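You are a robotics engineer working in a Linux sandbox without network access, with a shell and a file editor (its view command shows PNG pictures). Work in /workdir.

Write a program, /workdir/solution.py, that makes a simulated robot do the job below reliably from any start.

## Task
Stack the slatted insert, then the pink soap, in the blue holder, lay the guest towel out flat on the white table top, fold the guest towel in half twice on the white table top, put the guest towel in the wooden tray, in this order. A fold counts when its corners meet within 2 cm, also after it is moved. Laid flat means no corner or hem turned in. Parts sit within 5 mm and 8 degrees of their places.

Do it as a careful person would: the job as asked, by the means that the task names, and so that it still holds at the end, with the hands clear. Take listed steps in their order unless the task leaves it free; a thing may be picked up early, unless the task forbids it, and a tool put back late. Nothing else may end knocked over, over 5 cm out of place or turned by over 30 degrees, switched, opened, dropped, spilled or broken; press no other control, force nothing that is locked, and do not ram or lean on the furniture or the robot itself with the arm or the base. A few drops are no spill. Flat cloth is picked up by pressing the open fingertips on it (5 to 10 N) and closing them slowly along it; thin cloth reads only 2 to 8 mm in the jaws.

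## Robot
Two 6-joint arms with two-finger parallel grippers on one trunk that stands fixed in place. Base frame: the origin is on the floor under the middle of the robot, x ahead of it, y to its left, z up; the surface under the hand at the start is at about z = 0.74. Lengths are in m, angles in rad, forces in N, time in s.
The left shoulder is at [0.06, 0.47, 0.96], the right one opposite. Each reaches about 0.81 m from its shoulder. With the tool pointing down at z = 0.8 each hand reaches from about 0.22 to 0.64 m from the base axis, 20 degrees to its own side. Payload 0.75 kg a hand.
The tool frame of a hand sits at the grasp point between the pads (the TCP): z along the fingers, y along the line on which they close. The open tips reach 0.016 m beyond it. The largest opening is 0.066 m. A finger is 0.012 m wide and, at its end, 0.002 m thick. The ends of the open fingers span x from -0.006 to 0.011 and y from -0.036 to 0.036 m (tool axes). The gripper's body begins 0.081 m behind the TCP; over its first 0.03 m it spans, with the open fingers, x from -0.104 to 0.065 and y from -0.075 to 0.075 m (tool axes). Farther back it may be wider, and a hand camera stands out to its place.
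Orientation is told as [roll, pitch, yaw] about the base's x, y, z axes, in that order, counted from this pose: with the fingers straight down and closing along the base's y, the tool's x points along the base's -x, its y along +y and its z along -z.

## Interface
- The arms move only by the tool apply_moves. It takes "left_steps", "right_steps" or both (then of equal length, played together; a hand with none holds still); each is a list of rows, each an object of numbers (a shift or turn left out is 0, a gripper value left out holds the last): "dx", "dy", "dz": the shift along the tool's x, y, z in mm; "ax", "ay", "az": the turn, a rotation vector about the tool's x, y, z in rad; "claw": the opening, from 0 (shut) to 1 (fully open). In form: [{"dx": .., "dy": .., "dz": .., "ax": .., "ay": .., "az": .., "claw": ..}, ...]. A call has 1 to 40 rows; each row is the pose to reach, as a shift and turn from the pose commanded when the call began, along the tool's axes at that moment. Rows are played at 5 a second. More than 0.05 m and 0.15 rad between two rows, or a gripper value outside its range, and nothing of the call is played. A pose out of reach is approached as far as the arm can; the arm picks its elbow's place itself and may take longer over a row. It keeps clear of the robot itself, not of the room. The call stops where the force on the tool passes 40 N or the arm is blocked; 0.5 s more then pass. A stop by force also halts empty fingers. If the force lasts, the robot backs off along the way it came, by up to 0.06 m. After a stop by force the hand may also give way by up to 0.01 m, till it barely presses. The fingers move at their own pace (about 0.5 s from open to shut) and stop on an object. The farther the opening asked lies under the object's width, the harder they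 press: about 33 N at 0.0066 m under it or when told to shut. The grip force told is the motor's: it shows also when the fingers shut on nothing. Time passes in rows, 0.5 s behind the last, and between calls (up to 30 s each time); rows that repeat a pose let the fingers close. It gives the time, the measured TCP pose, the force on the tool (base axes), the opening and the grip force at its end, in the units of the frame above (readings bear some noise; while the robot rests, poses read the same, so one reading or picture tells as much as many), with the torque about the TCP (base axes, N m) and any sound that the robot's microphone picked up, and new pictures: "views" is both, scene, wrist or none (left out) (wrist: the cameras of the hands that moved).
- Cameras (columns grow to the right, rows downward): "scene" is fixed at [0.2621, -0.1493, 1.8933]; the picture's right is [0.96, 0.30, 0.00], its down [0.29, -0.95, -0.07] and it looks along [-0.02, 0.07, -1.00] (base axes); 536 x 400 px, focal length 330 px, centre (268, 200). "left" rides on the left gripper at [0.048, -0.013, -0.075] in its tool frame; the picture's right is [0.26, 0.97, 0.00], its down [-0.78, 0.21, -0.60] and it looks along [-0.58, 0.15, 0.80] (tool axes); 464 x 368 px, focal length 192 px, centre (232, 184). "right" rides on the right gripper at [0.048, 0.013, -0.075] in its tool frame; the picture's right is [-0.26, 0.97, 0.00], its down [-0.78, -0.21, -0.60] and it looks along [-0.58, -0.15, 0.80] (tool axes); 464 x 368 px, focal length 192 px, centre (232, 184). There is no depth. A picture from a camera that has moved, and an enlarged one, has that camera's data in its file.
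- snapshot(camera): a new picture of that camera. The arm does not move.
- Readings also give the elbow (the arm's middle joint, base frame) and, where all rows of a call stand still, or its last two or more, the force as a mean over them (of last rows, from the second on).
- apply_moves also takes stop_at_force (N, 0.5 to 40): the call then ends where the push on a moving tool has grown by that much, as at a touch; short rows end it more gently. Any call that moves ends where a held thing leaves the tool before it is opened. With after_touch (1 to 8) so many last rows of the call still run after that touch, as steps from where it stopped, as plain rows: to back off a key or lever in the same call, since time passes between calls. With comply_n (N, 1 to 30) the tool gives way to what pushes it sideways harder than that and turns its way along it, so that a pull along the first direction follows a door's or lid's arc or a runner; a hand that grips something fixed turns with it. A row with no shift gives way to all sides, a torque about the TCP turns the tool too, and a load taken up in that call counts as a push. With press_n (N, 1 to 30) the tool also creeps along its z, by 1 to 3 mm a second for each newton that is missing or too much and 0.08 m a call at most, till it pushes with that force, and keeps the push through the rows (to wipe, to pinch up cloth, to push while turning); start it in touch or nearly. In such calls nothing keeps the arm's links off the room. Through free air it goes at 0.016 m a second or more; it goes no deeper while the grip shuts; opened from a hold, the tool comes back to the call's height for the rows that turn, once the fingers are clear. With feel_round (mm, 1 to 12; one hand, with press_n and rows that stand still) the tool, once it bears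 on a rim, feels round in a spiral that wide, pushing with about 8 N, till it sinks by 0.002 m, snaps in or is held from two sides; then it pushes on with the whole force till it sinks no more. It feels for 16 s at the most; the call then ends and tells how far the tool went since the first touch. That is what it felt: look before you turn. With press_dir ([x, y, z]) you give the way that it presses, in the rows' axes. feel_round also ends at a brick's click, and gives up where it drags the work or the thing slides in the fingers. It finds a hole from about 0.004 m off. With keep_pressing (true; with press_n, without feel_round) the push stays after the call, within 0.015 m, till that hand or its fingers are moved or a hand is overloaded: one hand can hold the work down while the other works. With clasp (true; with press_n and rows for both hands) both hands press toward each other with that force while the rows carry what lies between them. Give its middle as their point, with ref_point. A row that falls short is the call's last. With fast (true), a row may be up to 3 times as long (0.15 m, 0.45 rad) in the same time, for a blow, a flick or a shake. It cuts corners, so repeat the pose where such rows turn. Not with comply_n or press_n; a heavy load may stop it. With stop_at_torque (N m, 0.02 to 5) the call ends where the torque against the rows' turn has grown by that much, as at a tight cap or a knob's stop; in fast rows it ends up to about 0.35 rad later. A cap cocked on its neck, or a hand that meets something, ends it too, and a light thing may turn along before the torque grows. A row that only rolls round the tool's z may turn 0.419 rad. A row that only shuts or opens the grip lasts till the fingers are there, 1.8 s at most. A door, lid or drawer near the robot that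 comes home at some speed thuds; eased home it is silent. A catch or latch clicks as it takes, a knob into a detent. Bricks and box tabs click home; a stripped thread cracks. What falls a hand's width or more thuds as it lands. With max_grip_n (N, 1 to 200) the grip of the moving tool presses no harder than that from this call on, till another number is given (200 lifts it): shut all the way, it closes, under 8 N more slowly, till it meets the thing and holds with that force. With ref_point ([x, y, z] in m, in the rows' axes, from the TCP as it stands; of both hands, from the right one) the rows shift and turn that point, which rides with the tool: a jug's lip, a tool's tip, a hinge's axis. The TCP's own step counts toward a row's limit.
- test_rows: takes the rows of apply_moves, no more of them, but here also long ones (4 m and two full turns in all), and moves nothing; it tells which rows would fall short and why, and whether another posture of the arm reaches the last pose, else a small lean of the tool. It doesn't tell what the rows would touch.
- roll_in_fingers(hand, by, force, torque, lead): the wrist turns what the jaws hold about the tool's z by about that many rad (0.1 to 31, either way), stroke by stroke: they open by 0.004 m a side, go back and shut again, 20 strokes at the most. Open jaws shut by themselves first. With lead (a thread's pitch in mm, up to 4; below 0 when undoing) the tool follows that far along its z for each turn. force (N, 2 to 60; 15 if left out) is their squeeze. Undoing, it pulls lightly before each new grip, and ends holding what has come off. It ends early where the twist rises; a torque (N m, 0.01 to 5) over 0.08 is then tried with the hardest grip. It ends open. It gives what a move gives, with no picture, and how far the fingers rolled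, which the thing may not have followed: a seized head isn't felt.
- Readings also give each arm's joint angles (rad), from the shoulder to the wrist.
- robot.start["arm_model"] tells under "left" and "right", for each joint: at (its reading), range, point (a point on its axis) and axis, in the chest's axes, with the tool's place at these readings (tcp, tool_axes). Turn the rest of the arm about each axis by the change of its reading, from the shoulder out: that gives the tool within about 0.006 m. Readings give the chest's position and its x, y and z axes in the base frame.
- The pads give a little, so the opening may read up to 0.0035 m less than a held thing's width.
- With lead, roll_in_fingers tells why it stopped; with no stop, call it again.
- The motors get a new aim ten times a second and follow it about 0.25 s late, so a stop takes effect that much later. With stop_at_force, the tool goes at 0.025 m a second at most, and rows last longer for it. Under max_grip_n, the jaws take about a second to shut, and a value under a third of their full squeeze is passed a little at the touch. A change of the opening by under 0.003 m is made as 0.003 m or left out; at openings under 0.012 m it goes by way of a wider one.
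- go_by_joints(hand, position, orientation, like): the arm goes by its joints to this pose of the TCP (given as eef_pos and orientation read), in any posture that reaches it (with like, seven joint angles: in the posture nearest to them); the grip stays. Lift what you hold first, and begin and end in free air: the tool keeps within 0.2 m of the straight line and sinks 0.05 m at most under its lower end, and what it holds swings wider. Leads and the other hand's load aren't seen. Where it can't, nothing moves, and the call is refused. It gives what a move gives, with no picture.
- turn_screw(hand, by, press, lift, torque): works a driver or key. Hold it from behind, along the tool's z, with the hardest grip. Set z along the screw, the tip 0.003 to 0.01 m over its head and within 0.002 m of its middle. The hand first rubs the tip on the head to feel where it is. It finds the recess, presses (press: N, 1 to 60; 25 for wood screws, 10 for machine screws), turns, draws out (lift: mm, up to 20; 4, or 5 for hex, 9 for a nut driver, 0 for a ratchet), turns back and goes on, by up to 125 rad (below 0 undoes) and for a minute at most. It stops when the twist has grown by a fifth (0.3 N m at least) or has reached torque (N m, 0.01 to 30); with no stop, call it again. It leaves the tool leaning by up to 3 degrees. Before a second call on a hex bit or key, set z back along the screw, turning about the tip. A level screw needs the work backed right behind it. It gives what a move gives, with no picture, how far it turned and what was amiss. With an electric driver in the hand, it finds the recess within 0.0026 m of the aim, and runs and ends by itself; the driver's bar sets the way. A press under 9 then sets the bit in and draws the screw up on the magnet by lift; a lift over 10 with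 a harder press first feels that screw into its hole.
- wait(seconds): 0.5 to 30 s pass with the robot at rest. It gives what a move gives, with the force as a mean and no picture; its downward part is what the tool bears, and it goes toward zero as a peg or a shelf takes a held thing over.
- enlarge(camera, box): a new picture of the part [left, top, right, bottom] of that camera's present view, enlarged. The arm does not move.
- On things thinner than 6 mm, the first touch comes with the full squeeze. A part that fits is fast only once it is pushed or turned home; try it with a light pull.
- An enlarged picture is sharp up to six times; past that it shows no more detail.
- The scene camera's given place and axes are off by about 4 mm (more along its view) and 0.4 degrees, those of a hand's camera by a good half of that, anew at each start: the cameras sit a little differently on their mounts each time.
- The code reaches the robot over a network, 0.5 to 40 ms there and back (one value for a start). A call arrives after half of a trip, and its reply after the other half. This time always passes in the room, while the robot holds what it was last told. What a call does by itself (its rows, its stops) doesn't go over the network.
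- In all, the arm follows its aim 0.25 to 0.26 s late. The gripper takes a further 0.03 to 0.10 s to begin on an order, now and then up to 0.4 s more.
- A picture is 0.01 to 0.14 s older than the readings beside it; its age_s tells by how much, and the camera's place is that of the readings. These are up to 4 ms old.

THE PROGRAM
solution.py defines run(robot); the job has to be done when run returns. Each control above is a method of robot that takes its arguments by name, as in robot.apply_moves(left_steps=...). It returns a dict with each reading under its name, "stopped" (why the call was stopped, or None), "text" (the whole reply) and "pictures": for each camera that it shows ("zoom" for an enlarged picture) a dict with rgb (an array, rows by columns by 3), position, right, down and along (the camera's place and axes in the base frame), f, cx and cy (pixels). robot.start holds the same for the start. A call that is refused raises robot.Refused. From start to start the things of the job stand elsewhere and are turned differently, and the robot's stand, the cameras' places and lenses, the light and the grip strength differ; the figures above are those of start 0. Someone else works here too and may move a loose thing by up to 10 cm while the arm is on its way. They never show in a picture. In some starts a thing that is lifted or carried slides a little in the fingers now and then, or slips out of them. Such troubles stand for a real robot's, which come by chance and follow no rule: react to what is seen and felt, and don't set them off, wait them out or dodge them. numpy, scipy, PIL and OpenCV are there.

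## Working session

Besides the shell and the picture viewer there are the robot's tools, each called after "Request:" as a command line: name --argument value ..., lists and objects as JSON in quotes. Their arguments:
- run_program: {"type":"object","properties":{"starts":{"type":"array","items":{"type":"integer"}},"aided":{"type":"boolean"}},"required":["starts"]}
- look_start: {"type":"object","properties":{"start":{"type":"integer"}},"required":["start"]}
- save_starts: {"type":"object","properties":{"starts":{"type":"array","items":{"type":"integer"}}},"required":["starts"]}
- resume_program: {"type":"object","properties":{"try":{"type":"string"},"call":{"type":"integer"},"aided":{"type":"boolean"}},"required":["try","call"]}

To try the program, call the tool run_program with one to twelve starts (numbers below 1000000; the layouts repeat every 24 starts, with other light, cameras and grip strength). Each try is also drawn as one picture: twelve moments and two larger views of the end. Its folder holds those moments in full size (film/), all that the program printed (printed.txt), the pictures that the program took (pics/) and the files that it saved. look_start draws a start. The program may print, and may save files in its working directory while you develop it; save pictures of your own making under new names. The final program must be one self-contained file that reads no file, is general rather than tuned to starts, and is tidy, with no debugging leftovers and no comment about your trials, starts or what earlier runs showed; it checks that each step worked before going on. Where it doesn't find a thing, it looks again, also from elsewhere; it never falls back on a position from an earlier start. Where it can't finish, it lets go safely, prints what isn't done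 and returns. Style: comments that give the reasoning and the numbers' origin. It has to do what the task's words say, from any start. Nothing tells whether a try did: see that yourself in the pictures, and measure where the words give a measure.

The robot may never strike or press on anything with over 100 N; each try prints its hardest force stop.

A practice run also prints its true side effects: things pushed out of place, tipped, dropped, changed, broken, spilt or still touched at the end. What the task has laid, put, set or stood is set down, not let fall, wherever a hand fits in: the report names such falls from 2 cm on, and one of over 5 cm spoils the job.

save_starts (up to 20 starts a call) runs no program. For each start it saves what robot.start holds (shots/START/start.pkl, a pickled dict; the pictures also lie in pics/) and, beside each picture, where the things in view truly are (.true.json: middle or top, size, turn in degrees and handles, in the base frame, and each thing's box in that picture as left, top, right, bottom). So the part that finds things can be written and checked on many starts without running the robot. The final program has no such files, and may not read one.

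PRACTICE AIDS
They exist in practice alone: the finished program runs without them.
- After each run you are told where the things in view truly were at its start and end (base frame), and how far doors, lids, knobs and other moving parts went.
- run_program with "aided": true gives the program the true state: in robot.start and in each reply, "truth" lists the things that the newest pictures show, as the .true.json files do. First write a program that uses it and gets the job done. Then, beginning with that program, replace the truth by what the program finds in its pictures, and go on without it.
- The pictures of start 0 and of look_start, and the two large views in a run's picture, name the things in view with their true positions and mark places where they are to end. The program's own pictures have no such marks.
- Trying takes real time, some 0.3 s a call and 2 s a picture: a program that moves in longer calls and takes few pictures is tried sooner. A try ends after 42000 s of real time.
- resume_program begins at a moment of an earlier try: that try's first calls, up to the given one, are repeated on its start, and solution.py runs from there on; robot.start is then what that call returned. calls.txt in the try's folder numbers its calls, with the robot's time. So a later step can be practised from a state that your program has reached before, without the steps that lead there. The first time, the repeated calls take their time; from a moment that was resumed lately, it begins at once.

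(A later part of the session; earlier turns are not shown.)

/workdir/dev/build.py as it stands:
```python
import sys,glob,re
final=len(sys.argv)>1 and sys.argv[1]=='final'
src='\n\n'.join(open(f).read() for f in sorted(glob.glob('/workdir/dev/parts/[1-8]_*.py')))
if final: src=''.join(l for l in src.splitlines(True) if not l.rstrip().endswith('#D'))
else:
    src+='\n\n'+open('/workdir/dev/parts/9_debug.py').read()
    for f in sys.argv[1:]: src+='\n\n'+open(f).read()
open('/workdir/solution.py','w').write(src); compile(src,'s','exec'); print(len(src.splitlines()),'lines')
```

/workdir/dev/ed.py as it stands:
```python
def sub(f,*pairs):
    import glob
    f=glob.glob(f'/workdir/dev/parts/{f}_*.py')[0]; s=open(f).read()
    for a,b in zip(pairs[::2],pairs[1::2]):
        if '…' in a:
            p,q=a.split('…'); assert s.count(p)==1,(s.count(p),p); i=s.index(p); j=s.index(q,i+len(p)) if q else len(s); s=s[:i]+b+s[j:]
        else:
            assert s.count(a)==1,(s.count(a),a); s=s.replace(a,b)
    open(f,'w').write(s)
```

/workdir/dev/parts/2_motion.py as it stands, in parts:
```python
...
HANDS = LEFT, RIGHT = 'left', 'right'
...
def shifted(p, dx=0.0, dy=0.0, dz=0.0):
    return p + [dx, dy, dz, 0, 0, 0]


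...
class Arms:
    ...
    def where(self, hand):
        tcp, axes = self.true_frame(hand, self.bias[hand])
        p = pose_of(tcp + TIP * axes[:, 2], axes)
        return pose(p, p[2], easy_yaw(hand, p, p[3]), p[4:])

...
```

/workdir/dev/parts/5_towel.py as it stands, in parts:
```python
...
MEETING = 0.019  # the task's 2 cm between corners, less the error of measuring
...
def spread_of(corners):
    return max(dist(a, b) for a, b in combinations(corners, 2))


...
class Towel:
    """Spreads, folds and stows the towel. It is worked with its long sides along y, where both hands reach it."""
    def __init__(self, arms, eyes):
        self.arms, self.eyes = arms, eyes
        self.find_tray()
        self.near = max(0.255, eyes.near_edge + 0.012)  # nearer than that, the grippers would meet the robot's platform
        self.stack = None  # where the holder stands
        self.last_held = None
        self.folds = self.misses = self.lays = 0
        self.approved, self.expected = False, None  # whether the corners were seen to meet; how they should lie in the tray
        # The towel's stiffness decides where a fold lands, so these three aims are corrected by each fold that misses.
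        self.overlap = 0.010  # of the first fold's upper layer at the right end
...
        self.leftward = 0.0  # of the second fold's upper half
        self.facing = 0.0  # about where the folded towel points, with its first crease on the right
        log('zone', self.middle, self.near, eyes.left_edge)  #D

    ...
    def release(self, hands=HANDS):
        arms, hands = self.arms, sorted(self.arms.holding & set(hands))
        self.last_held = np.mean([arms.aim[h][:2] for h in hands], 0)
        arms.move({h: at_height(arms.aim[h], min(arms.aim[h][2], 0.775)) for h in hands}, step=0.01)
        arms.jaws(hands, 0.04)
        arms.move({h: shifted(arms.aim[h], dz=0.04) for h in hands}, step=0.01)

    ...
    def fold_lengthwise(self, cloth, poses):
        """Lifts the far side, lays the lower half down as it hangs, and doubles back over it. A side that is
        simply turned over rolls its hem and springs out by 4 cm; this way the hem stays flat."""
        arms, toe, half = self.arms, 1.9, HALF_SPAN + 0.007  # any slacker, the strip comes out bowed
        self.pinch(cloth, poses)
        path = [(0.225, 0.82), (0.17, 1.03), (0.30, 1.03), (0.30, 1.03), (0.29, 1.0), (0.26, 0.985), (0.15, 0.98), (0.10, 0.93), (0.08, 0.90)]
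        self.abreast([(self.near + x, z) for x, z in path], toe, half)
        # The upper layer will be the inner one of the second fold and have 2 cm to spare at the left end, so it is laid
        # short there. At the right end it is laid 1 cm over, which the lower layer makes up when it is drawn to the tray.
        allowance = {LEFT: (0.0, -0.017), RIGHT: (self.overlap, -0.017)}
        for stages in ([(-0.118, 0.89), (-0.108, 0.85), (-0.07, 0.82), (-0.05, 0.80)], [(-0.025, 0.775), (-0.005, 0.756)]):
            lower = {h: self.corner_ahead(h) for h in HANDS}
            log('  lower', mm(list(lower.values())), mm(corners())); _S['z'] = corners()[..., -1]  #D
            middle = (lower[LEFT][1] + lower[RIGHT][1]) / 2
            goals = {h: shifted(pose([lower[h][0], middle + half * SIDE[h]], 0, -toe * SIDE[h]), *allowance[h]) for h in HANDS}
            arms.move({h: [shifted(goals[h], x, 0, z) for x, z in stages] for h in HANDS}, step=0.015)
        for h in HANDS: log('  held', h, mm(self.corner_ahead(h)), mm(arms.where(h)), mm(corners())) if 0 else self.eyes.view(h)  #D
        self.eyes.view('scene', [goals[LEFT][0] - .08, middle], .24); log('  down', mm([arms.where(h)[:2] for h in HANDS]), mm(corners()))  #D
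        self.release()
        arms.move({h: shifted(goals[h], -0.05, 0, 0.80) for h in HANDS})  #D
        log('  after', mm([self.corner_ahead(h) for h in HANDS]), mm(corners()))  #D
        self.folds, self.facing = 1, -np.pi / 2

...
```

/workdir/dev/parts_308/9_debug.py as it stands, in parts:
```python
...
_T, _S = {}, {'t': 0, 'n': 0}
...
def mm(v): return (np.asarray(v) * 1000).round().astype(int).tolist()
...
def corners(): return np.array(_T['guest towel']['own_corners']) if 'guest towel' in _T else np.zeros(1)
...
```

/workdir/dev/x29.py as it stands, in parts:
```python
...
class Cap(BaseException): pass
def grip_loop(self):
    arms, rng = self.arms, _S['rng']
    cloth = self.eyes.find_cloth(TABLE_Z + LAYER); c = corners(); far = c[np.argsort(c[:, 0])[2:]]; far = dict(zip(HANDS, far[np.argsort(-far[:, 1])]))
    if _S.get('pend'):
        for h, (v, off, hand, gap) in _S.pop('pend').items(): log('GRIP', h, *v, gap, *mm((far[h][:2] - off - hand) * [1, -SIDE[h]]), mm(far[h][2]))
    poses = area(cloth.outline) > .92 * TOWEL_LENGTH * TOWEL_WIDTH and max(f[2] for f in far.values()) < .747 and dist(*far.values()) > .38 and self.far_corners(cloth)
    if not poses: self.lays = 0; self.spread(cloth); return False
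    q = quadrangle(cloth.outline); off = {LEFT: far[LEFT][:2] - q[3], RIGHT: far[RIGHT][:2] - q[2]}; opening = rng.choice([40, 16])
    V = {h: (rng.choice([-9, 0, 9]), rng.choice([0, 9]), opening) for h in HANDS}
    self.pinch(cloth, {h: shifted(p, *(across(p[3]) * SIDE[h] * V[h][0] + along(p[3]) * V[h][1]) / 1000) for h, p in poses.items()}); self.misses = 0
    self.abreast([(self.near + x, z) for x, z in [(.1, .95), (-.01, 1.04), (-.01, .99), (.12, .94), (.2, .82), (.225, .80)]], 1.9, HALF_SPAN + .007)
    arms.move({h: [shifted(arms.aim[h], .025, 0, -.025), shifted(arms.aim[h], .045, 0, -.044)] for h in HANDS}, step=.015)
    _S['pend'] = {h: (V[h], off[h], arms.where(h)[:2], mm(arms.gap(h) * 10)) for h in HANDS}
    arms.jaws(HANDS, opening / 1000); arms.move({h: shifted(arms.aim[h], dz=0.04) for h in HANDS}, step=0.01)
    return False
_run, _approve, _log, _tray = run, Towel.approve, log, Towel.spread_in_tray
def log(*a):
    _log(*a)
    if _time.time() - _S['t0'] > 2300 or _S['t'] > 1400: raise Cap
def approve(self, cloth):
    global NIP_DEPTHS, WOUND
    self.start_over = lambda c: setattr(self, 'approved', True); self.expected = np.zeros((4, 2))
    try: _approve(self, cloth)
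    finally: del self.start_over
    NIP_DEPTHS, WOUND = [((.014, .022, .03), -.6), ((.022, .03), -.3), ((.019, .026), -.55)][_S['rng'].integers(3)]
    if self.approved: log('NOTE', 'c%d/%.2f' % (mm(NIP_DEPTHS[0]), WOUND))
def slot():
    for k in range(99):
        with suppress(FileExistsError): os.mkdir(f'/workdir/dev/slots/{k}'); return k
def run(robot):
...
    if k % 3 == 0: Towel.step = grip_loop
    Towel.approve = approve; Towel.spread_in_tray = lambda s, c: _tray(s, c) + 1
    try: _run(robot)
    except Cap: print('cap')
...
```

```bash
cd /workdir/dev; cat > e43.py <<'EOF'
from ed import sub
sub(5,'''        for h in HANDS: log('  held', h…        self.folds, self.facing = 1''','''        log('  down', mm([arms.where(h)[:2] for h in HANDS]), mm(corners()))  #D
        self.release()
''',
'''        allowance = {LEFT: (0.0, -0.017), RIGHT: (self.overlap, -0.017)}
''','''        allowance = {LEFT: (0.0, -0.015), RIGHT: (0.006, -0.015)}
        lift = {LEFT: 0.0, RIGHT: 0.005}
        if 'rng' in _S: lift[RIGHT] = _S['rng'].choice([.004, .010]); log('NOTE', 'up%d' % mm(lift[RIGHT]))  #D
''',
'shifted(goals[h], x, 0, z) for x, z in stages','shifted(goals[h], x, 0, z + lift[h] * (z > 0.79)) for x, z in stages',
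'''so these three aims are corrected by each fold that misses.
        self.overlap = 0.010  # of the first fold's upper layer at the right end
''','''so these two aims are corrected by each fold that misses.
''',
'''        if found is None:  # mostly…        if not self.approved:''','''        if found is not None:  # else a corner lies so far in that the others hide it
            self.expected = found @ axes.T + CARRY_SHIFTS
            self.approved = spread_of(found) < MEETING and spread_of(self.expected) < MEETING - 0.001
            # Most of a miss of the upper half is chance, so only a quarter of it is made up for.
            ahead, left = (self.expected[2:] - self.expected[:2]).mean(0) / 4
            self.half_length = np.clip(self.half_length + ahead / 2, 0.187, 0.199)
            self.leftward = np.clip(self.leftward - left, -0.012, 0.012)
        log('NOTE', 'M?' if found is None else 'M%d/%d' % (mm(spread_of(found)), mm(spread_of(self.expected))))  #D
        log('  aims', mm([self.half_length, self.leftward]))  #D
        if 'rng' in _S: self.approved = anyway(self)  #D
''')
s=open('x29.py').read()
i,j=s.index('def grip_loop'),s.index('_run, _approve'); s=s[:i]+s[j:]
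i,j=s.index('def approve'),s.index('def slot')
s=s[:i]+'''def anyway(self):
    global NIP_DEPTHS, WOUND
    if self.expected is None: self.expected = np.zeros((4, 2))
    if spread_of(corners()) > .025: return False
    NIP_DEPTHS, WOUND = [((.014, .022, .03), -.55), ((.022, .03), -.3), ((.019, .026), -.55)][_S['rng'].integers(3)]
    log('NOTE', 'c%d/%.2f' % (mm(NIP_DEPTHS[0]), WOUND)); return True
'''+s[j:].replace("    if k % 3 == 0: Towel.step = grip_loop\n","").replace("Towel.approve = approve; ","")
open('x30.py','w').write(s.replace('> 2300','> 2400'))
EOF
python3 e43.py; rm -rf slots; mkdir slots; cd ..; python3 dev/build.py dev/x30.py; cat dev/x30.py | head -12
```

```text
1659 lines
import os, time as _time
class Cap(BaseException): pass
_run, _approve, _log, _tray = run, Towel.approve, log, Towel.spread_in_tray
def log(*a):
    _log(*a)
    if _time.time() - _S['t0'] > 2400 or _S['t'] > 1400: raise Cap
def anyway(self):
    global NIP_DEPTHS, WOUND
    if self.expected is None: self.expected = np.zeros((4, 2))
    if spread_of(corners()) > .025: return False
    NIP_DEPTHS, WOUND = [((.014, .022, .03), -.55), ((.022, .03), -.3), ((.019, .026), -.55)][_S['rng'].integers(3)]
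    log('NOTE', 'c%d/%.2f' % (mm(NIP_DEPTHS[0]), WOUND)); return True
```

```bash
cd /workdir; ls dev/slots; cat dev/x30.py; cat dev/build.py; wc -l solution.py
```

```text
import os, time as _time
class Cap(BaseException): pass
_run, _approve, _log, _tray = run, Towel.approve, log, Towel.spread_in_tray
def log(*a):
    _log(*a)
    if _time.time() - _S['t0'] > 2400 or _S['t'] > 1400: raise Cap
def anyway(self):
    global NIP_DEPTHS, WOUND
    if self.expected is None: self.expected = np.zeros((4, 2))
    if spread_of(corners()) > .025: return False
    NIP_DEPTHS, WOUND = [((.014, .022, .03), -.55), ((.022, .03), -.3), ((.019, .026), -.55)][_S['rng'].integers(3)]
    log('NOTE', 'c%d/%.2f' % (mm(NIP_DEPTHS[0]), WOUND)); return True
def slot():
    for k in range(99):
        with suppress(FileExistsError): os.mkdir(f'/workdir/dev/slots/{k}'); return k
def run(robot):
    k = int(os.getcwd().split('start')[-1]) if 'start' in os.getcwd() else slot()
    _S.update(rng=np.random.default_rng(k), t0=_time.time())
    Towel.spread_in_tray = lambda s, c: _tray(s, c) + 1
    try: _run(robot)
    except Cap: print('cap')
T0 = 1799152598 + 60
import sys,glob,re
final=len(sys.argv)>1 and sys.argv[1]=='final'
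src='\n\n'.join(open(f).read() for f in sorted(glob.glob('/workdir/dev/parts/[1-8]_*.py')))
if final: src=''.join(l for l in src.splitlines(True) if not l.rstrip().endswith('#D'))
else:
    src+='\n\n'+open('/workdir/dev/parts/9_debug.py').read()
    for f in sys.argv[1:]: src+='\n\n'+open(f).read()
open('/workdir/solution.py','w').write(src); compile(src,'s','exec'); print(len(src.splitlines()),'lines')
1659 solution.py
```

```bash
cd /workdir; ls runs | tail -5; ls dev/slots; cat dev/parts/5_towel.py | head -420
```

```text
312_start176
312_start177
312_start178
312_start181
312_start182
# ------------------------------------------------------------------ the towel

Tip = namedtuple('Tip', 'xy inward angle')
HALF_SPAN = 0.185  # of the hands on a long side: taut enough to hang flat, and too slack to draw a ridge in the hem
CORNER_DEPTH = 0.015  # a pinch nearer to the corner loses it, a deeper one leaves a kink
RETRIES = (0.0, 0.005, -0.003, 0.010)  # added to a pinch's depth after so many misses, as the same pinch would miss again
# The holds on the end of the once folded towel: how far in from the end and from the side, how far turned inward, how far
# leaning forward, and how far rolled. The left hand closes across the two free corners, which binds them into one cone.
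# The crease is too stiff to buckle, so the right hand closes along it and beside it, with its near finger on the table.
# Any deeper, its pleat would leave a flap too long to spring open.
Hold = namedtuple('Hold', 'ahead inward toe lean roll')
END_HOLDS = {LEFT: Hold(0.022, 0.020, 0.7, 0.4, 0.0), RIGHT: Hold(0.016, 0.035, 1.55, 0.68, -0.13)}
NIP_DEPTHS, WOUND = (0.014, 0.022, 0.030), -0.3
MEETING = 0.019  # the task's 2 cm between corners, less the error of measuring
# How the four layers, lowest first, shift along and across the towel on the way to the tray.
CARRY_SHIFTS = np.array([(-0.001, 0.007), (0, 0), (0.002, 0), (-0.001, 0.003)])


def tips(outline, bluntest=2.0):
    """The corners of an outline that are sharper than that angle, judged over twelve points to either side."""
    back, ahead = np.roll(outline, 12, 0) - outline, np.roll(outline, -12, 0) - outline
    angles = np.arctan2(cross(ahead, back), np.sum(ahead * back, 1)) % (2 * np.pi)
    sharpest = np.min([np.roll(angles, k) for k in range(-12, 13)], 0)
    return [Tip(outline[k], heading(ahead[k]) + angles[k] / 2, angles[k])
            for k in np.flatnonzero((angles == sharpest) & (angles < bluntest))]


def hem_contrast(cloth, a, b):
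    """How clearly an edge shows along the middle of the way from a to about b, where it shows least."""
    share, normal = np.linspace(0.3, 0.7, 30)[:, None], across(heading(b - a))
    bows, skews = (g.reshape(-1, 1, 1) for g in np.meshgrid(np.linspace(-0.012, 0.012, 9), np.linspace(-0.03, 0.03, 21)))
    lines = a + share * (b - a) + (4 * share * (1 - share) * bows + share * skews) * normal
    light = [cloth.view.sample(cloth.view.light, lines + normal * side, cloth.z) for side in (-0.003, 0, 0.003)]
    return np.nan_to_num(np.ptp(np.reshape(light, (3, -1, 6, 5)).mean(3), axis=0)).min(1).max()


def lies_flat(cloth):
    """Whether the outline is the whole rectangle: full in area, with no side short and no corner missing."""
    corners = quadrangle(cloth.outline)
    sides = np.linalg.norm(np.roll(corners, -1, 0) - corners, axis=1)
    missing = cKDTree(cloth.outline).query(corners)[0]
    log('  sides', mm(sides), mm(missing))  #D
    return (area(cloth.outline) > 0.96 * TOWEL_LENGTH * TOWEL_WIDTH and missing.max() < 0.010 and
            np.all(sides > np.tile([TOWEL_LENGTH - 0.018, TOWEL_WIDTH - 0.008], 2)))


def lies_folded(cloth, folds):
    """Whether the outline has the size of so many clean folds. Corners that miss each other add
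    half of the miss to the size across the crease, and all of it to the size along the crease."""
    spot, length, width = bounding_box(cloth.outline)
    u, v = ((cloth.outline - spot[:2]) @ np.array([along(spot[2]), across(spot[2])]).T).T
    ends = [np.ptp(v[abs(u - side * (length / 2 - 0.025)) < 0.006]) for side in (-1, 1)]
    log('  size', folds, mm([length, width]), mm(ends), area(cloth.outline) / length / width)  #D
    if folds == 1 and not all(0.120 < end < 0.150 for end in ends):
        return False
    least, most = {1: ((0.385, 0.125), (0.420, 0.160)), 2: ((0.180, 0.125), (0.215, 0.158))}[folds]
    return least[0] < length < most[0] and least[1] < width < most[1] and area(cloth.outline) > 0.85 * length * width


def prongs(view, corner):
    """Seen from the side, each layer of a folded corner ends in an upright edge, 4 mm tall like the cloth.
    Gives the direction across the line of sight, and the reach in that direction and the height of each such edge."""
    out, pitch = across(heading(corner - view.origin[:2])), 0.00025
    steps = np.arange(-0.04, 0.04, pitch)
    reach, height = np.meshgrid(steps, TABLE_Z + 0.015 + steps)
    mask = view.sample(view.mask('towel'), corner + reach[..., None] * out, height[..., None]) > 0.5
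    profile = np.where(mask, reach, -1).max(1)
    upright = (abs(np.roll(profile, 2) - np.roll(profile, -2)) < 3.5 * pitch) & (profile > max(profile.max() - 0.026, -0.04))
    rows = np.flatnonzero(upright)
    edges = [run for run in np.split(rows, np.flatnonzero(np.diff(rows) > 1) + 1) if len(run) * pitch > 0.001]
    layers = [part for run in edges for part in np.array_split(run, int(len(run) * pitch / 0.004 + 0.8))]
    return out, [(profile[part].mean(), steps[part].mean()) for part in layers]


def triangulated(sights):
    """Where the four corners lie against each other, from the prongs of those three sights that agree best; None if none do."""
    best = 0.0015, None
    for three in combinations([sight for sight in sights if len(sight[1]) < 7], 3):
        outs = np.array([out for out, _ in three])
        for choice in product(*(combinations(seen, 4) for _, seen in three)):
            reach, height = np.moveaxis(choice - np.mean(choice, 1, keepdims=True), 2, 0)
            places = np.linalg.pinv(outs) @ reach
            misfit = abs(outs @ places - reach).max() * 2 + np.ptp(height, axis=0).max() / 4
            if misfit < best[0]:
                best = misfit, places.T
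    log('  prongs', [len(s[1]) for s in sights], best[0] * 1000, best[1] is not None and mm(best[1][1:] - best[1][0]))  #D
    return best[1]


def spread_of(corners):
    return max(dist(a, b) for a, b in combinations(corners, 2))


def nipping_pose(xy, z, way, gap):
    """Pointing along a way as flatly as the gripper's body allows, one finger over the other, with the lower tip at that place."""
    half, lean = gap / 2 + 0.002, 0.9
    return pose(xy + along(way) * half * np.cos(lean), z + half * np.sin(lean), way - np.pi / 2, along(way) * lean)


class Towel:
    """Spreads, folds and stows the towel. It is worked with its long sides along y, where both hands reach it."""

    def __init__(self, arms, eyes):
        self.arms, self.eyes = arms, eyes
        self.find_tray()
        self.near = max(0.255, eyes.near_edge + 0.012)  # nearer than that, the grippers would meet the robot's platform
        self.stack = None  # where the holder stands
        self.last_held = None
        self.folds = self.misses = self.lays = 0
        self.approved, self.expected = False, None  # whether the corners were seen to meet; how they should lie in the tray
        # The towel's stiffness decides where a fold lands, so these two aims are corrected by each fold that misses.
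        self.half_length = 0.192  # of the second fold's lower half: half of the towel, less what the bend takes up
        self.leftward = 0.0  # of the second fold's upper half
        self.facing = 0.0  # about where the folded towel points, with its first crease on the right
        log('zone', self.middle, self.near, eyes.left_edge)  #D

    def find_tray(self):
        """Looks where the tray stands now, and marks out the room to work in beside it."""
        self.tray = self.eyes.find(['tray'], ['tray'])['tray']
        beside_tray = shell('tray', self.tray, 0)[:, 1].max() + 0.03
        self.middle = max(beside_tray + TOWEL_LENGTH / 2, 0.0)  # y of the flat towel
        self.lane = max(beside_tray + TOWEL_WIDTH / 4 + 0.01, 0.0)  # y of the strip, once it is turned along x

    def needs(self, holder, slack=0.0):
        """Whether a holder at that spot would be in the way: of the turned strip, of the
        fingers round the flat towel, or of the towel drawn to the left."""
        x, y, _ = shell('holder', holder, 0).min(0) + slack
        return x < (0.71 if y < self.lane + 0.10 else self.near + 0.33 if y < self.middle + 0.26 else 0.52)

    def sight_tray(self):
        """Ties the right hand to the map by the tray, from two sides, as cloth is too vague for a first tie."""
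        self.find_tray()
        near_end = self.tray[:2] - along(wrap(self.tray[2], np.pi)) * 0.09
        for yaw in (0.0, 1.6):
            self.eyes.hover(RIGHT, pose(near_end, 0, yaw), 'tray', self.tray, height=0.13)
        return True

    def leaning_forward(self, hand, p):
        """The pose, leaning as far as the reach asks in the one way that keeps the fingertips level; or None."""
        leaned = (p + np.r_[0, 0, 0, 0, along(p[3]) * lean] for lean in np.arange(0, 0.7, 0.05))
        return next((q for q in leaned if reachable(hand, shifted(q, *-self.arms.bias[hand][6:]))), None)

    def pinching_pose(self, hand, tip, either_way=False):
        """Front towards the cloth, closing across the corner; where the reach asks for it, the hand turns away from its
        shoulder by up to 0.8 rad. None if that is not enough. Turned right about, it leaves a twist in the corner."""
        xy = tip.xy + along(tip.inward) * (CORNER_DEPTH + RETRIES[self.misses % 4])
        out = azimuth(hand, xy)
        if xy[0] < 0.25 or dist(xy, self.stack) < 0.09:
            return None
        fronts = (tip.inward, tip.inward + np.pi) if either_way else (tip.inward,)
        poses = (self.leaning_forward(hand, pose(xy, TABLE_Z, yaw)) for front in fronts
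                 for yaw in out + np.linspace(np.clip(wrap(front - out), -2.7, 2.7), 0, 20) if abs(wrap(yaw - front)) < 0.8)
        return next((p for p in poses if p is not None and not self.on_rim(p)), None)

    def on_rim(self, p):
        """Whether an open fingertip would come down within 12 mm of the tray's rim."""
        fingers = p[:2] - self.tray[:2] + np.outer([-0.03, 0, 0.03], across(p[3]))
        outside = abs(fingers @ np.array([along(self.tray[2]), across(self.tray[2])]).T) - np.array(SHAPES['tray'][:2]) / 2
        return outside.max(1).max() > -0.018 and outside.max(1).min() < 0.012

    def approach(self, cloth, poses, gap, apart=0.0):
        """Ties the hands to the cloth from above: a camera that leans far sees the edge too glancingly."""
        arms = self.arms
        over = {h: pose(p[:2] - p[4:] * 0.03 + [0, apart * SIDE[h]], p[2] + 0.06, p[3], p[4:] * [0.45, 0.2]) for h, p in poses.items()}
        arms.move({h: [at_height(p, max(min(arms.aim[h][2], 0.90), 0.83)), p] for h, p in over.items()}, gap=gap)
        for h, p in poses.items():
            self.eyes.tie_to_cloth(h, cloth, p)

    def pinch(self, cloth, poses, layers=1):
        """Presses the open fingertips down, closes them, and makes sure that they hold cloth. A second
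        layer comes along only with the full opening and a press that keeps it from sliding under the first."""
        arms, (gap, force, apart) = self.arms, (0.059, 6.0, 0.0) if layers == 1 else (OPEN, 10.0, 0.04)
        gap, force = _S.pop('pinch', (gap, force))  #D
        self.approach(cloth, poses, gap, apart)
        arms.move({h: shifted(p, dz=0.03) for h, p in poses.items()}, step=0.015)
        arms.move({h: shifted(p, dz=0.007 + 0.011 * np.linalg.norm(p[4:])) for h, p in poses.items()}, step=0.005)
        arms.bear(poses, force)
        log('  pinch', *[(h[0], mm(p), mm(arms.where(h) - p)[:3], arms.reply[h + '_contact_force'][2]) for h, p in poses.items()])  #D
        arms.jaws(poses, 0.0)
        arms.move({h: shifted(arms.aim[h], dz=0.02 * layers) for h in poses}, step=0.01)
        log('  gaps', mm([arms.gap(h) * 10 for h in poses]))  #D
        if layers == 2: self.eyes.view(LEFT); log('NOTE', 'g' + '/'.join(str(mm(arms.gap(h) * 10)) for h in poses) + 'z%d' % mm(np.sort(corners()[..., -1].ravel())[-2:][0]))  #D
        self.misses += 1
        if any(arms.gap(h) < 0.0025 * layers - 0.001 for h in poses):  # each layer reads 2.5 mm or more
            raise Setback('the pinch did not take the cloth')
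        self.misses = 0

    def abreast(self, path, toe, half=HALF_SPAN):
        """Takes both hands side by side through some (x, z), their fronts turned inward by toe."""
        self.arms.move({h: [pose([x, self.middle + half * SIDE[h]], z, -toe * SIDE[h]) for x, z in path] for h in HANDS})

    def release(self, hands=HANDS):
        arms, hands = self.arms, sorted(self.arms.holding & set(hands))
        self.last_held = np.mean([arms.aim[h][:2] for h in hands], 0)
        arms.move({h: at_height(arms.aim[h], min(arms.aim[h][2], 0.775)) for h in hands}, step=0.01)
        arms.jaws(hands, 0.04)
        arms.move({h: shifted(arms.aim[h], dz=0.04) for h in hands}, step=0.01)

    def join_in(self, hand, choose):
        """While one hand holds on, the other pinches the tip that choose finds in a new picture. False if there is none."""
        for _ in range(3):
            self.arms.park([hand])
            cloth = self.eyes.cloth(TABLE_Z + LAYER)
            check_cloth(cloth)  #D
            tip = cloth and choose(cloth)
            p = tip and self.pinching_pose(hand, tip, either_way=True)
            if p is None:
                break
            with suppress(Setback):
                self.pinch(cloth, {hand: p})
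                return True
            self.arms.jaws([hand], OPEN)
        return False

    def take_diagonal(self, cloth, inside):
        """Hangs the towel from a tip and draws it along the table. What trails last is a true corner, and if it lies
        a diagonal away (0.48, less the pinch and some slack), so is the held tip: then the right hand takes it too."""
        arms, middle = self.arms, cloth.outline.mean(0) if inside is None else inside
        away_from = middle if self.last_held is None else self.last_held
        found = sorted(tips(cloth.outline), key=lambda tip: -dist(tip.xy, away_from)) if inside is None else []
        choices = ((h, self.pinching_pose(h, tip)) for h in HANDS for tip in found + [Tip(middle, azimuth(h, middle), 0)])
        hand, p = next(((h, p) for h, p in choices if p is not None), (None, None))
        if hand is None:
            raise Setback('the towel is out of reach')
        self.last_held = p[:2]
        self.pinch(cloth, {hand: p})
        x = max(0.32, self.eyes.near_edge + 0.13)  # what hangs down must not slip over the table's edge
        if hand == RIGHT:  # it can only bring the towel over to the left hand
            arms.move({RIGHT: [pose((p[:2] + [0.42, -0.2]) / 2, 1.1, (p[3] + 1.2) / 2),
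                               pose([x + 0.02, 0.0], 1.25, 1.2), pose([x + 0.04, 0.32 - x / 2], 0.79, 1.2)]})
            return False
        y = x / 2 - 0.27  # as far to the right as the left hand gets
        path = [(x + 0.02, 0.10, 1.25), (x, y, 1.25), (x, y, 1.22), (max(x, 0.35), 0.12, 1.06), (max(x, 0.39), 0.44, 0.80)]
        arms.move({LEFT: [pose((p[:2] + middle) / 2, 1.05, (p[3] - np.pi / 2) / 2)] + [pose(q, q[2], -np.pi / 2) for q in path]})

        def tail(drawn):
            tip = min(tips(drawn.outline), key=lambda t: t.xy[1], default=None)
            log('  span', tip and (mm(dist(tip.xy, arms.aim[LEFT])), mm(tip.xy), mm(tip.angle)))  #D
            return tip if tip and dist(tip.xy, arms.aim[LEFT]) > 0.44 else None

        return self.join_in(RIGHT, tail)

    def top_peak(self, cloth, hands):
        """Of the two corners that show when the diagonal is laid out, the one on the upper flap, and the hand nearer to it.
        Its long hem shows all the way to the other hand; lifting the lower flap instead would drape the upper one over it."""
        best = 0.065, None, None  # the weave alone gives up to 0.055
        for hand in hands:
            partner = self.arms.aim[OTHER[hand]][:2]
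            for tip in tips(cloth.outline):
                if abs(dist(tip.xy, partner) - TOWEL_LENGTH + 0.02) < 0.025 and abs(tip.xy[0] - partner[0]) > 0.13:
                    contrast = hem_contrast(cloth, tip.xy, partner)
                    log('  peak', hand, mm(tip.xy), mm(dist(tip.xy, partner)), mm(tip.angle), contrast, self.pinching_pose(hand, tip) is not None)  #D
                    if contrast > best[0] and tip.angle < 1.9:
                        best = contrast, hand, tip
        return best[1:]

    def take_long_side(self):
        """Goes from a hold on the diagonal to one on a long side. The lays start with a nearly level stretch
        that brushes the hanging corners back; laying the other way brings the other flap to the top."""
        inward = [(0.45, 1.08), (0.56, 1.06), (0.56, 0.97), (0.51, 0.915), (0.39, 0.895), (0.265, 0.775)]
        outward = [(0.33, 1.08), (0.26, 1.06), (0.26, 0.97), (0.30, 0.915), (0.39, 0.90), (0.52, 0.775)]
        for k, path in enumerate((inward, outward) * 2):
            self.abreast([(x + self.near - 0.255, z) for x, z in path], np.pi / 2, half=0.222)
            cloth = self.eyes.cloth(TABLE_Z + LAYER)
            check_cloth(cloth)  #D
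            hand, tip = self.top_peak(cloth, HANDS) if cloth else (None, None)
            if tip and self.pinching_pose(hand, tip, either_way=k > 0) is not None:
                self.release([hand])
                return self.join_in(hand, lambda laid: self.top_peak(laid, [hand])[1])
        return False

    def lay_out(self, inward):
        """Hangs the towel from the long side that the hands hold, and draws it onto the table behind them."""
        path = [(0.18, 0.95), (0.29, 1.04), (0.29, 1.04), (0.29, 0.99), (0.16, 0.94), (0.02, 0.77), (0.01, 0.752)]
        if inward:
            self.abreast([(self.near + x, z) for x, z in path], np.pi / 4)
        else:
            self.abreast([(self.near + 0.28 - x, z) for x, z in path], 3 * np.pi / 4)

    def side_to_lay_from(self, cloth):
        """For a towel that is nearly open: pinching poses for a long side with two clean corners, and whether it is the near
        one. What was just held is the likelier to be curled, so the other is preferred; but if the towel lies too narrow,
        the other's hem is the likelier to be tucked under, and then the same side is given a second try."""
        choices, middle = [], cloth.outline.mean(0)
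        full_width = bounding_box(cloth.outline)[2] > TOWEL_WIDTH - 0.008
        for a, b in combinations(sorted(tips(cloth.outline), key=lambda tip: -tip.xy[1]), 2):
            centre = (a.xy + b.xy) / 2
            if abs(dist(a.xy, b.xy) - TOWEL_LENGTH + 0.008) < 0.018 and dist(centre, middle) > 0.08 and a.xy[1] - b.xy[1] > 0.25:
                poses = {LEFT: self.pinching_pose(LEFT, a), RIGHT: self.pinching_pose(RIGHT, b)}
                log('  pair', mm(a.xy), mm(b.xy), mm(dist(a.xy, b.xy)), a.angle, b.angle, [p is not None for p in poses.values()])  #D
                if all(p is not None for p in poses.values()):
                    fresh = self.last_held is None or dist(centre, self.last_held) > 0.1
                    choices.append((fresh == (full_width or self.lays % 2 == 1), poses, centre[0] < middle[0]))
        return max(choices, key=lambda choice: choice[0], default=(0, None, None))[1:]

    def spread(self, cloth, inside=None):
        poses, near = self.side_to_lay_from(cloth) if area(cloth.outline) > 0.72 * TOWEL_LENGTH * TOWEL_WIDTH else (None, None)
        self.lays = self.lays + 1 if poses and self.lays < 5 else 0  # what five lays leave turned in, only a fresh start undoes
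        if self.lays:
            self.pinch(cloth, poses)
            self.lay_out(inward=near)
        elif self.take_diagonal(cloth, inside) and self.take_long_side():
            self.lay_out(inward=True)
        self.release()

    def far_corners(self, cloth):
        _, _, right, left = quadrangle(cloth.outline)
        back = heading(right - left) - np.pi / 2
        poses = {h: self.pinching_pose(h, Tip(xy, back + SIDE[h] * np.pi / 4, 0)) for h, xy in zip(HANDS, (left, right))}
        return poses if all(p is not None for p in poses.values()) else None

    def corner_ahead(self, hand):
        """The corner of the lower layer, which a hand's camera sees just beyond the corner that the hand holds."""
        view, aim = self.eyes.view(hand), self.arms.aim[hand]
        edge = np.vstack(view.contours('towel') + [np.zeros((0, 2))])
        seen = view.ground(edge, TABLE_Z + LAYER) - aim[:2]
        seen = seen[(seen[:, 0] > 0.005) & (np.linalg.norm(seen, axis=1) < 0.2)]
        if len(seen) < 20:
            raise Setback('the lower layer does not show')
        return aim[:2] + seen[np.argmax(seen @ [1, SIDE[hand]])]

    def fold_lengthwise(self, cloth, poses):
        """Lifts the far side, lays the lower half down as it hangs, and doubles back over it. A side that is
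        simply turned over rolls its hem and springs out by 4 cm; this way the hem stays flat."""
        arms, toe, half = self.arms, 1.9, HALF_SPAN + 0.007  # any slacker, the strip comes out bowed
        self.pinch(cloth, poses)
        path = [(0.225, 0.82), (0.17, 1.03), (0.30, 1.03), (0.30, 1.03), (0.29, 1.0), (0.26, 0.985), (0.15, 0.98), (0.10, 0.93), (0.08, 0.90)]
        self.abreast([(self.near + x, z) for x, z in path], toe, half)
        # The upper layer will be the inner one of the second fold and have 2 cm to spare at the left end, so it is laid
        # short there. At the right end it is laid 1 cm over, which the lower layer makes up when it is drawn to the tray.
        allowance = {LEFT: (0.0, -0.015), RIGHT: (0.006, -0.015)}
        lift = {LEFT: 0.0, RIGHT: 0.005}
        if 'rng' in _S: lift[RIGHT] = _S['rng'].choice([.004, .010]); log('NOTE', 'up%d' % mm(lift[RIGHT]))  #D
        for stages in ([(-0.118, 0.89), (-0.108, 0.85), (-0.07, 0.82), (-0.05, 0.80)], [(-0.025, 0.775), (-0.005, 0.756)]):
            lower = {h: self.corner_ahead(h) for h in HANDS}
            log('  lower', mm(list(lower.values())), mm(corners())); _S['z'] = corners()[..., -1]  #D
            middle = (lower[LEFT][1] + lower[RIGHT][1]) / 2
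            goals = {h: shifted(pose([lower[h][0], middle + half * SIDE[h]], 0, -toe * SIDE[h]), *allowance[h]) for h in HANDS}
            arms.move({h: [shifted(goals[h], x, 0, z + lift[h] * (z > 0.79)) for x, z in stages] for h in HANDS}, step=0.015)
        log('  down', mm([arms.where(h)[:2] for h in HANDS]), mm(corners()))  #D
        self.release()
        self.folds, self.facing = 1, -np.pi / 2

    def wheel(self, cloth, goal):
        """Slides and turns the strip under 3 N from the fingertips of both hands. They stand evenly about its
        middle, or it would bend, and draw a little apart; it turns first and nears the tray last."""
        arms, spot = self.arms, self.spot_of(cloth)
        span = 0.12 - 0.8 * goal[1]  # the wider the straighter, but this is as far ahead as the right hand gets
        back = max(spot[0] + span * np.cos(spot[2]) - goal[0] - span, 0)

        def on_strip(hand, done, z):
            s, side = spot + (goal - spot) * [done, done ** 2, done], SIDE[hand]
            lean = 0.3 if hand == LEFT else 0.8 + s[2] / 3
            return pose(s[:2] - along(s[2]) * (back + side * (span + 0.006 * done)), z, s[2] + 0.8 - 0.6 * side, along(-0.9 * side) * lean)

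        self.approach(cloth, {h: on_strip(h, 0, TABLE_Z + 0.010) for h in HANDS}, 0.012)
        arms.move({h: on_strip(h, 0, TABLE_Z + 0.018) for h in HANDS}, step=0.008)
        arms.bear(HANDS, 3.0)
        self.facing = (spot[2] + goal[2]) / 2  # near enough, wherever the move may stop
        arms.move({h: [on_strip(h, k / 6, arms.aim[h][2]) for k in range(1, 7)] for h in HANDS}, step=0.01, force=3.0)
        arms.move({h: shifted(arms.aim[h], dz=0.05) for h in HANDS}, step=0.015)

    def far_end(self, z):
        """The strip's far left corner and its heading. The hems are wavy, so the heading is taken from the crease."""
        drawn = self.eyes.cloth(z)
        check_cloth(drawn)  #D
        if drawn is None:
            raise Setback('the strip does not show')
        outline = drawn.outline[drawn.own & (drawn.outline[:, 0] > drawn.outline[:, 0].max() - 0.15)]
        if len(outline) < 120 or not 0.46 < outline[:, 0].max() < 0.57:
            raise Setback('the strip has not come along')
        crease = outline[(outline[:, 1] < outline[:, 1].min() + 0.03) & (outline[:, 0] < outline[:, 0].max() - 0.02)]
        way = wrap(heading(fit_line(crease)[1]), np.pi) if len(crease) > 20 else 0.0
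        u, v = outline @ along(way), outline @ across(way)
        u, v = u[u > u.max() - 0.04], v[u > u.max() - 0.04]
        return along(way) * np.median(u[np.argsort(abs(v - v.max() + 0.04))[:25]]) + across(way) * v.max(), way

    def lower_half(self, corner, way, z):
        """The length from the fold to the strip's far end, which may have slid ahead; None if the fold is hidden."""
        view = self.eyes.view('scene', corner - along(way) * 0.1 - across(way) * 0.07, 0.15)
        edge = np.vstack(view.contours('towel') + [np.zeros((0, 2))])
        seen = view.ground(edge, z) - corner
        u = seen[view.own(edge) & (abs(seen @ across(way) + 0.045) < 0.03)] @ along(way)
        fold, end = u[u < -0.17], u[u > -0.008]
        log('  half', len(fold), len(end), len(fold) and mm(np.median(fold)), len(end) and mm(np.median(end)), mm(self.arms.aim[LEFT][0] - corner[0]))  #D
        return (np.median(end) if len(end) > 5 else 0.0) - np.median(fold) if len(fold) > 5 else None

    def fold_across(self, cloth):
        """Lifts the strip's near end by both corners, draws it back till the hands reach the far end too,
        and turns it over like a page, the hands rolling along with the cloth."""
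        arms, (near_left, near_right, far_right, far_left) = self.arms, quadrangle(cloth.outline)
        end, way = {LEFT: near_left, RIGHT: near_right}, heading(far_left + far_right - near_left - near_right)
        deeper = RETRIES[self.misses % 4] / 2

        def at(hand, ahead, z, turned=0.0, wider=0.0):
            hold, side = END_HOLDS[hand], SIDE[hand]
            xy, yaw = end[hand] + along(way) * ahead + across(way) * side * (wider - hold.inward), way - side * hold.toe
            p = rolled(pose(xy, z, yaw, along(yaw) * hold.lean), hold.roll + 0.85 * turned)
            return p - [0, 0, 0, 0, 0, (0.1 + 0.2 * side) * turned]  # fingers that point inward let the corners fall outward

        self.pinch(cloth, {h: at(h, END_HOLDS[h].ahead + deeper, TABLE_Z + 0.003) for h in HANDS}, layers=2)
        arms.move({h: [at(h, 0.02, 0.87), at(h, 0.24 - near_left[0], 0.915, 0.1)] for h in HANDS}, step=0.02)
        corner, way = self.far_end(cloth.z)
        log('  end', mm(corner), way, mm([arms.gap(h) * 10 for h in HANDS]))  #D
        # The right hand leads by 8 mm; else the left one would pull alone, and turn the lower half.
        goal = corner + across(way) * self.leftward
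        end = {LEFT: goal + across(way) * 0.005, RIGHT: goal + along(way) * 0.008 - across(way) * (dist(near_left, near_right) + 0.002)}
        path = [(-0.21, 0.895, 0.5), (-0.14, 0.85, 0.85), (-0.09, 0.785, 1.0)]
        # Let go, the end springs 5 to 8 cm ahead of the hands, so it is the fold's place that tells where it
        # will land. The fold rolls on by about half of the hands' way, and they go on till it is at the middle.
        for _ in range(8):
            arms.move({h: [at(h, *stage) for stage in path] for h in HANDS}, step=0.02)
            ahead, length = path[-1][0], self.lower_half(corner, way, cloth.z)
            further = min(-0.06 if length is None else ahead + 1.1 * (length - self.half_length), -0.04)
            if further < ahead + 0.002:
                break
            path = [(further, 0.785, 1.0)]
        arms.jaws(HANDS, 0.04)
        self.folds, self.facing = 2, 0.0
        arms.move({h: [at(h, ahead + 0.045, 0.80, 0.8, 0.01), at(h, 0, 0.85, 0.5, 0.03)] for h in HANDS}, step=0.012)
```

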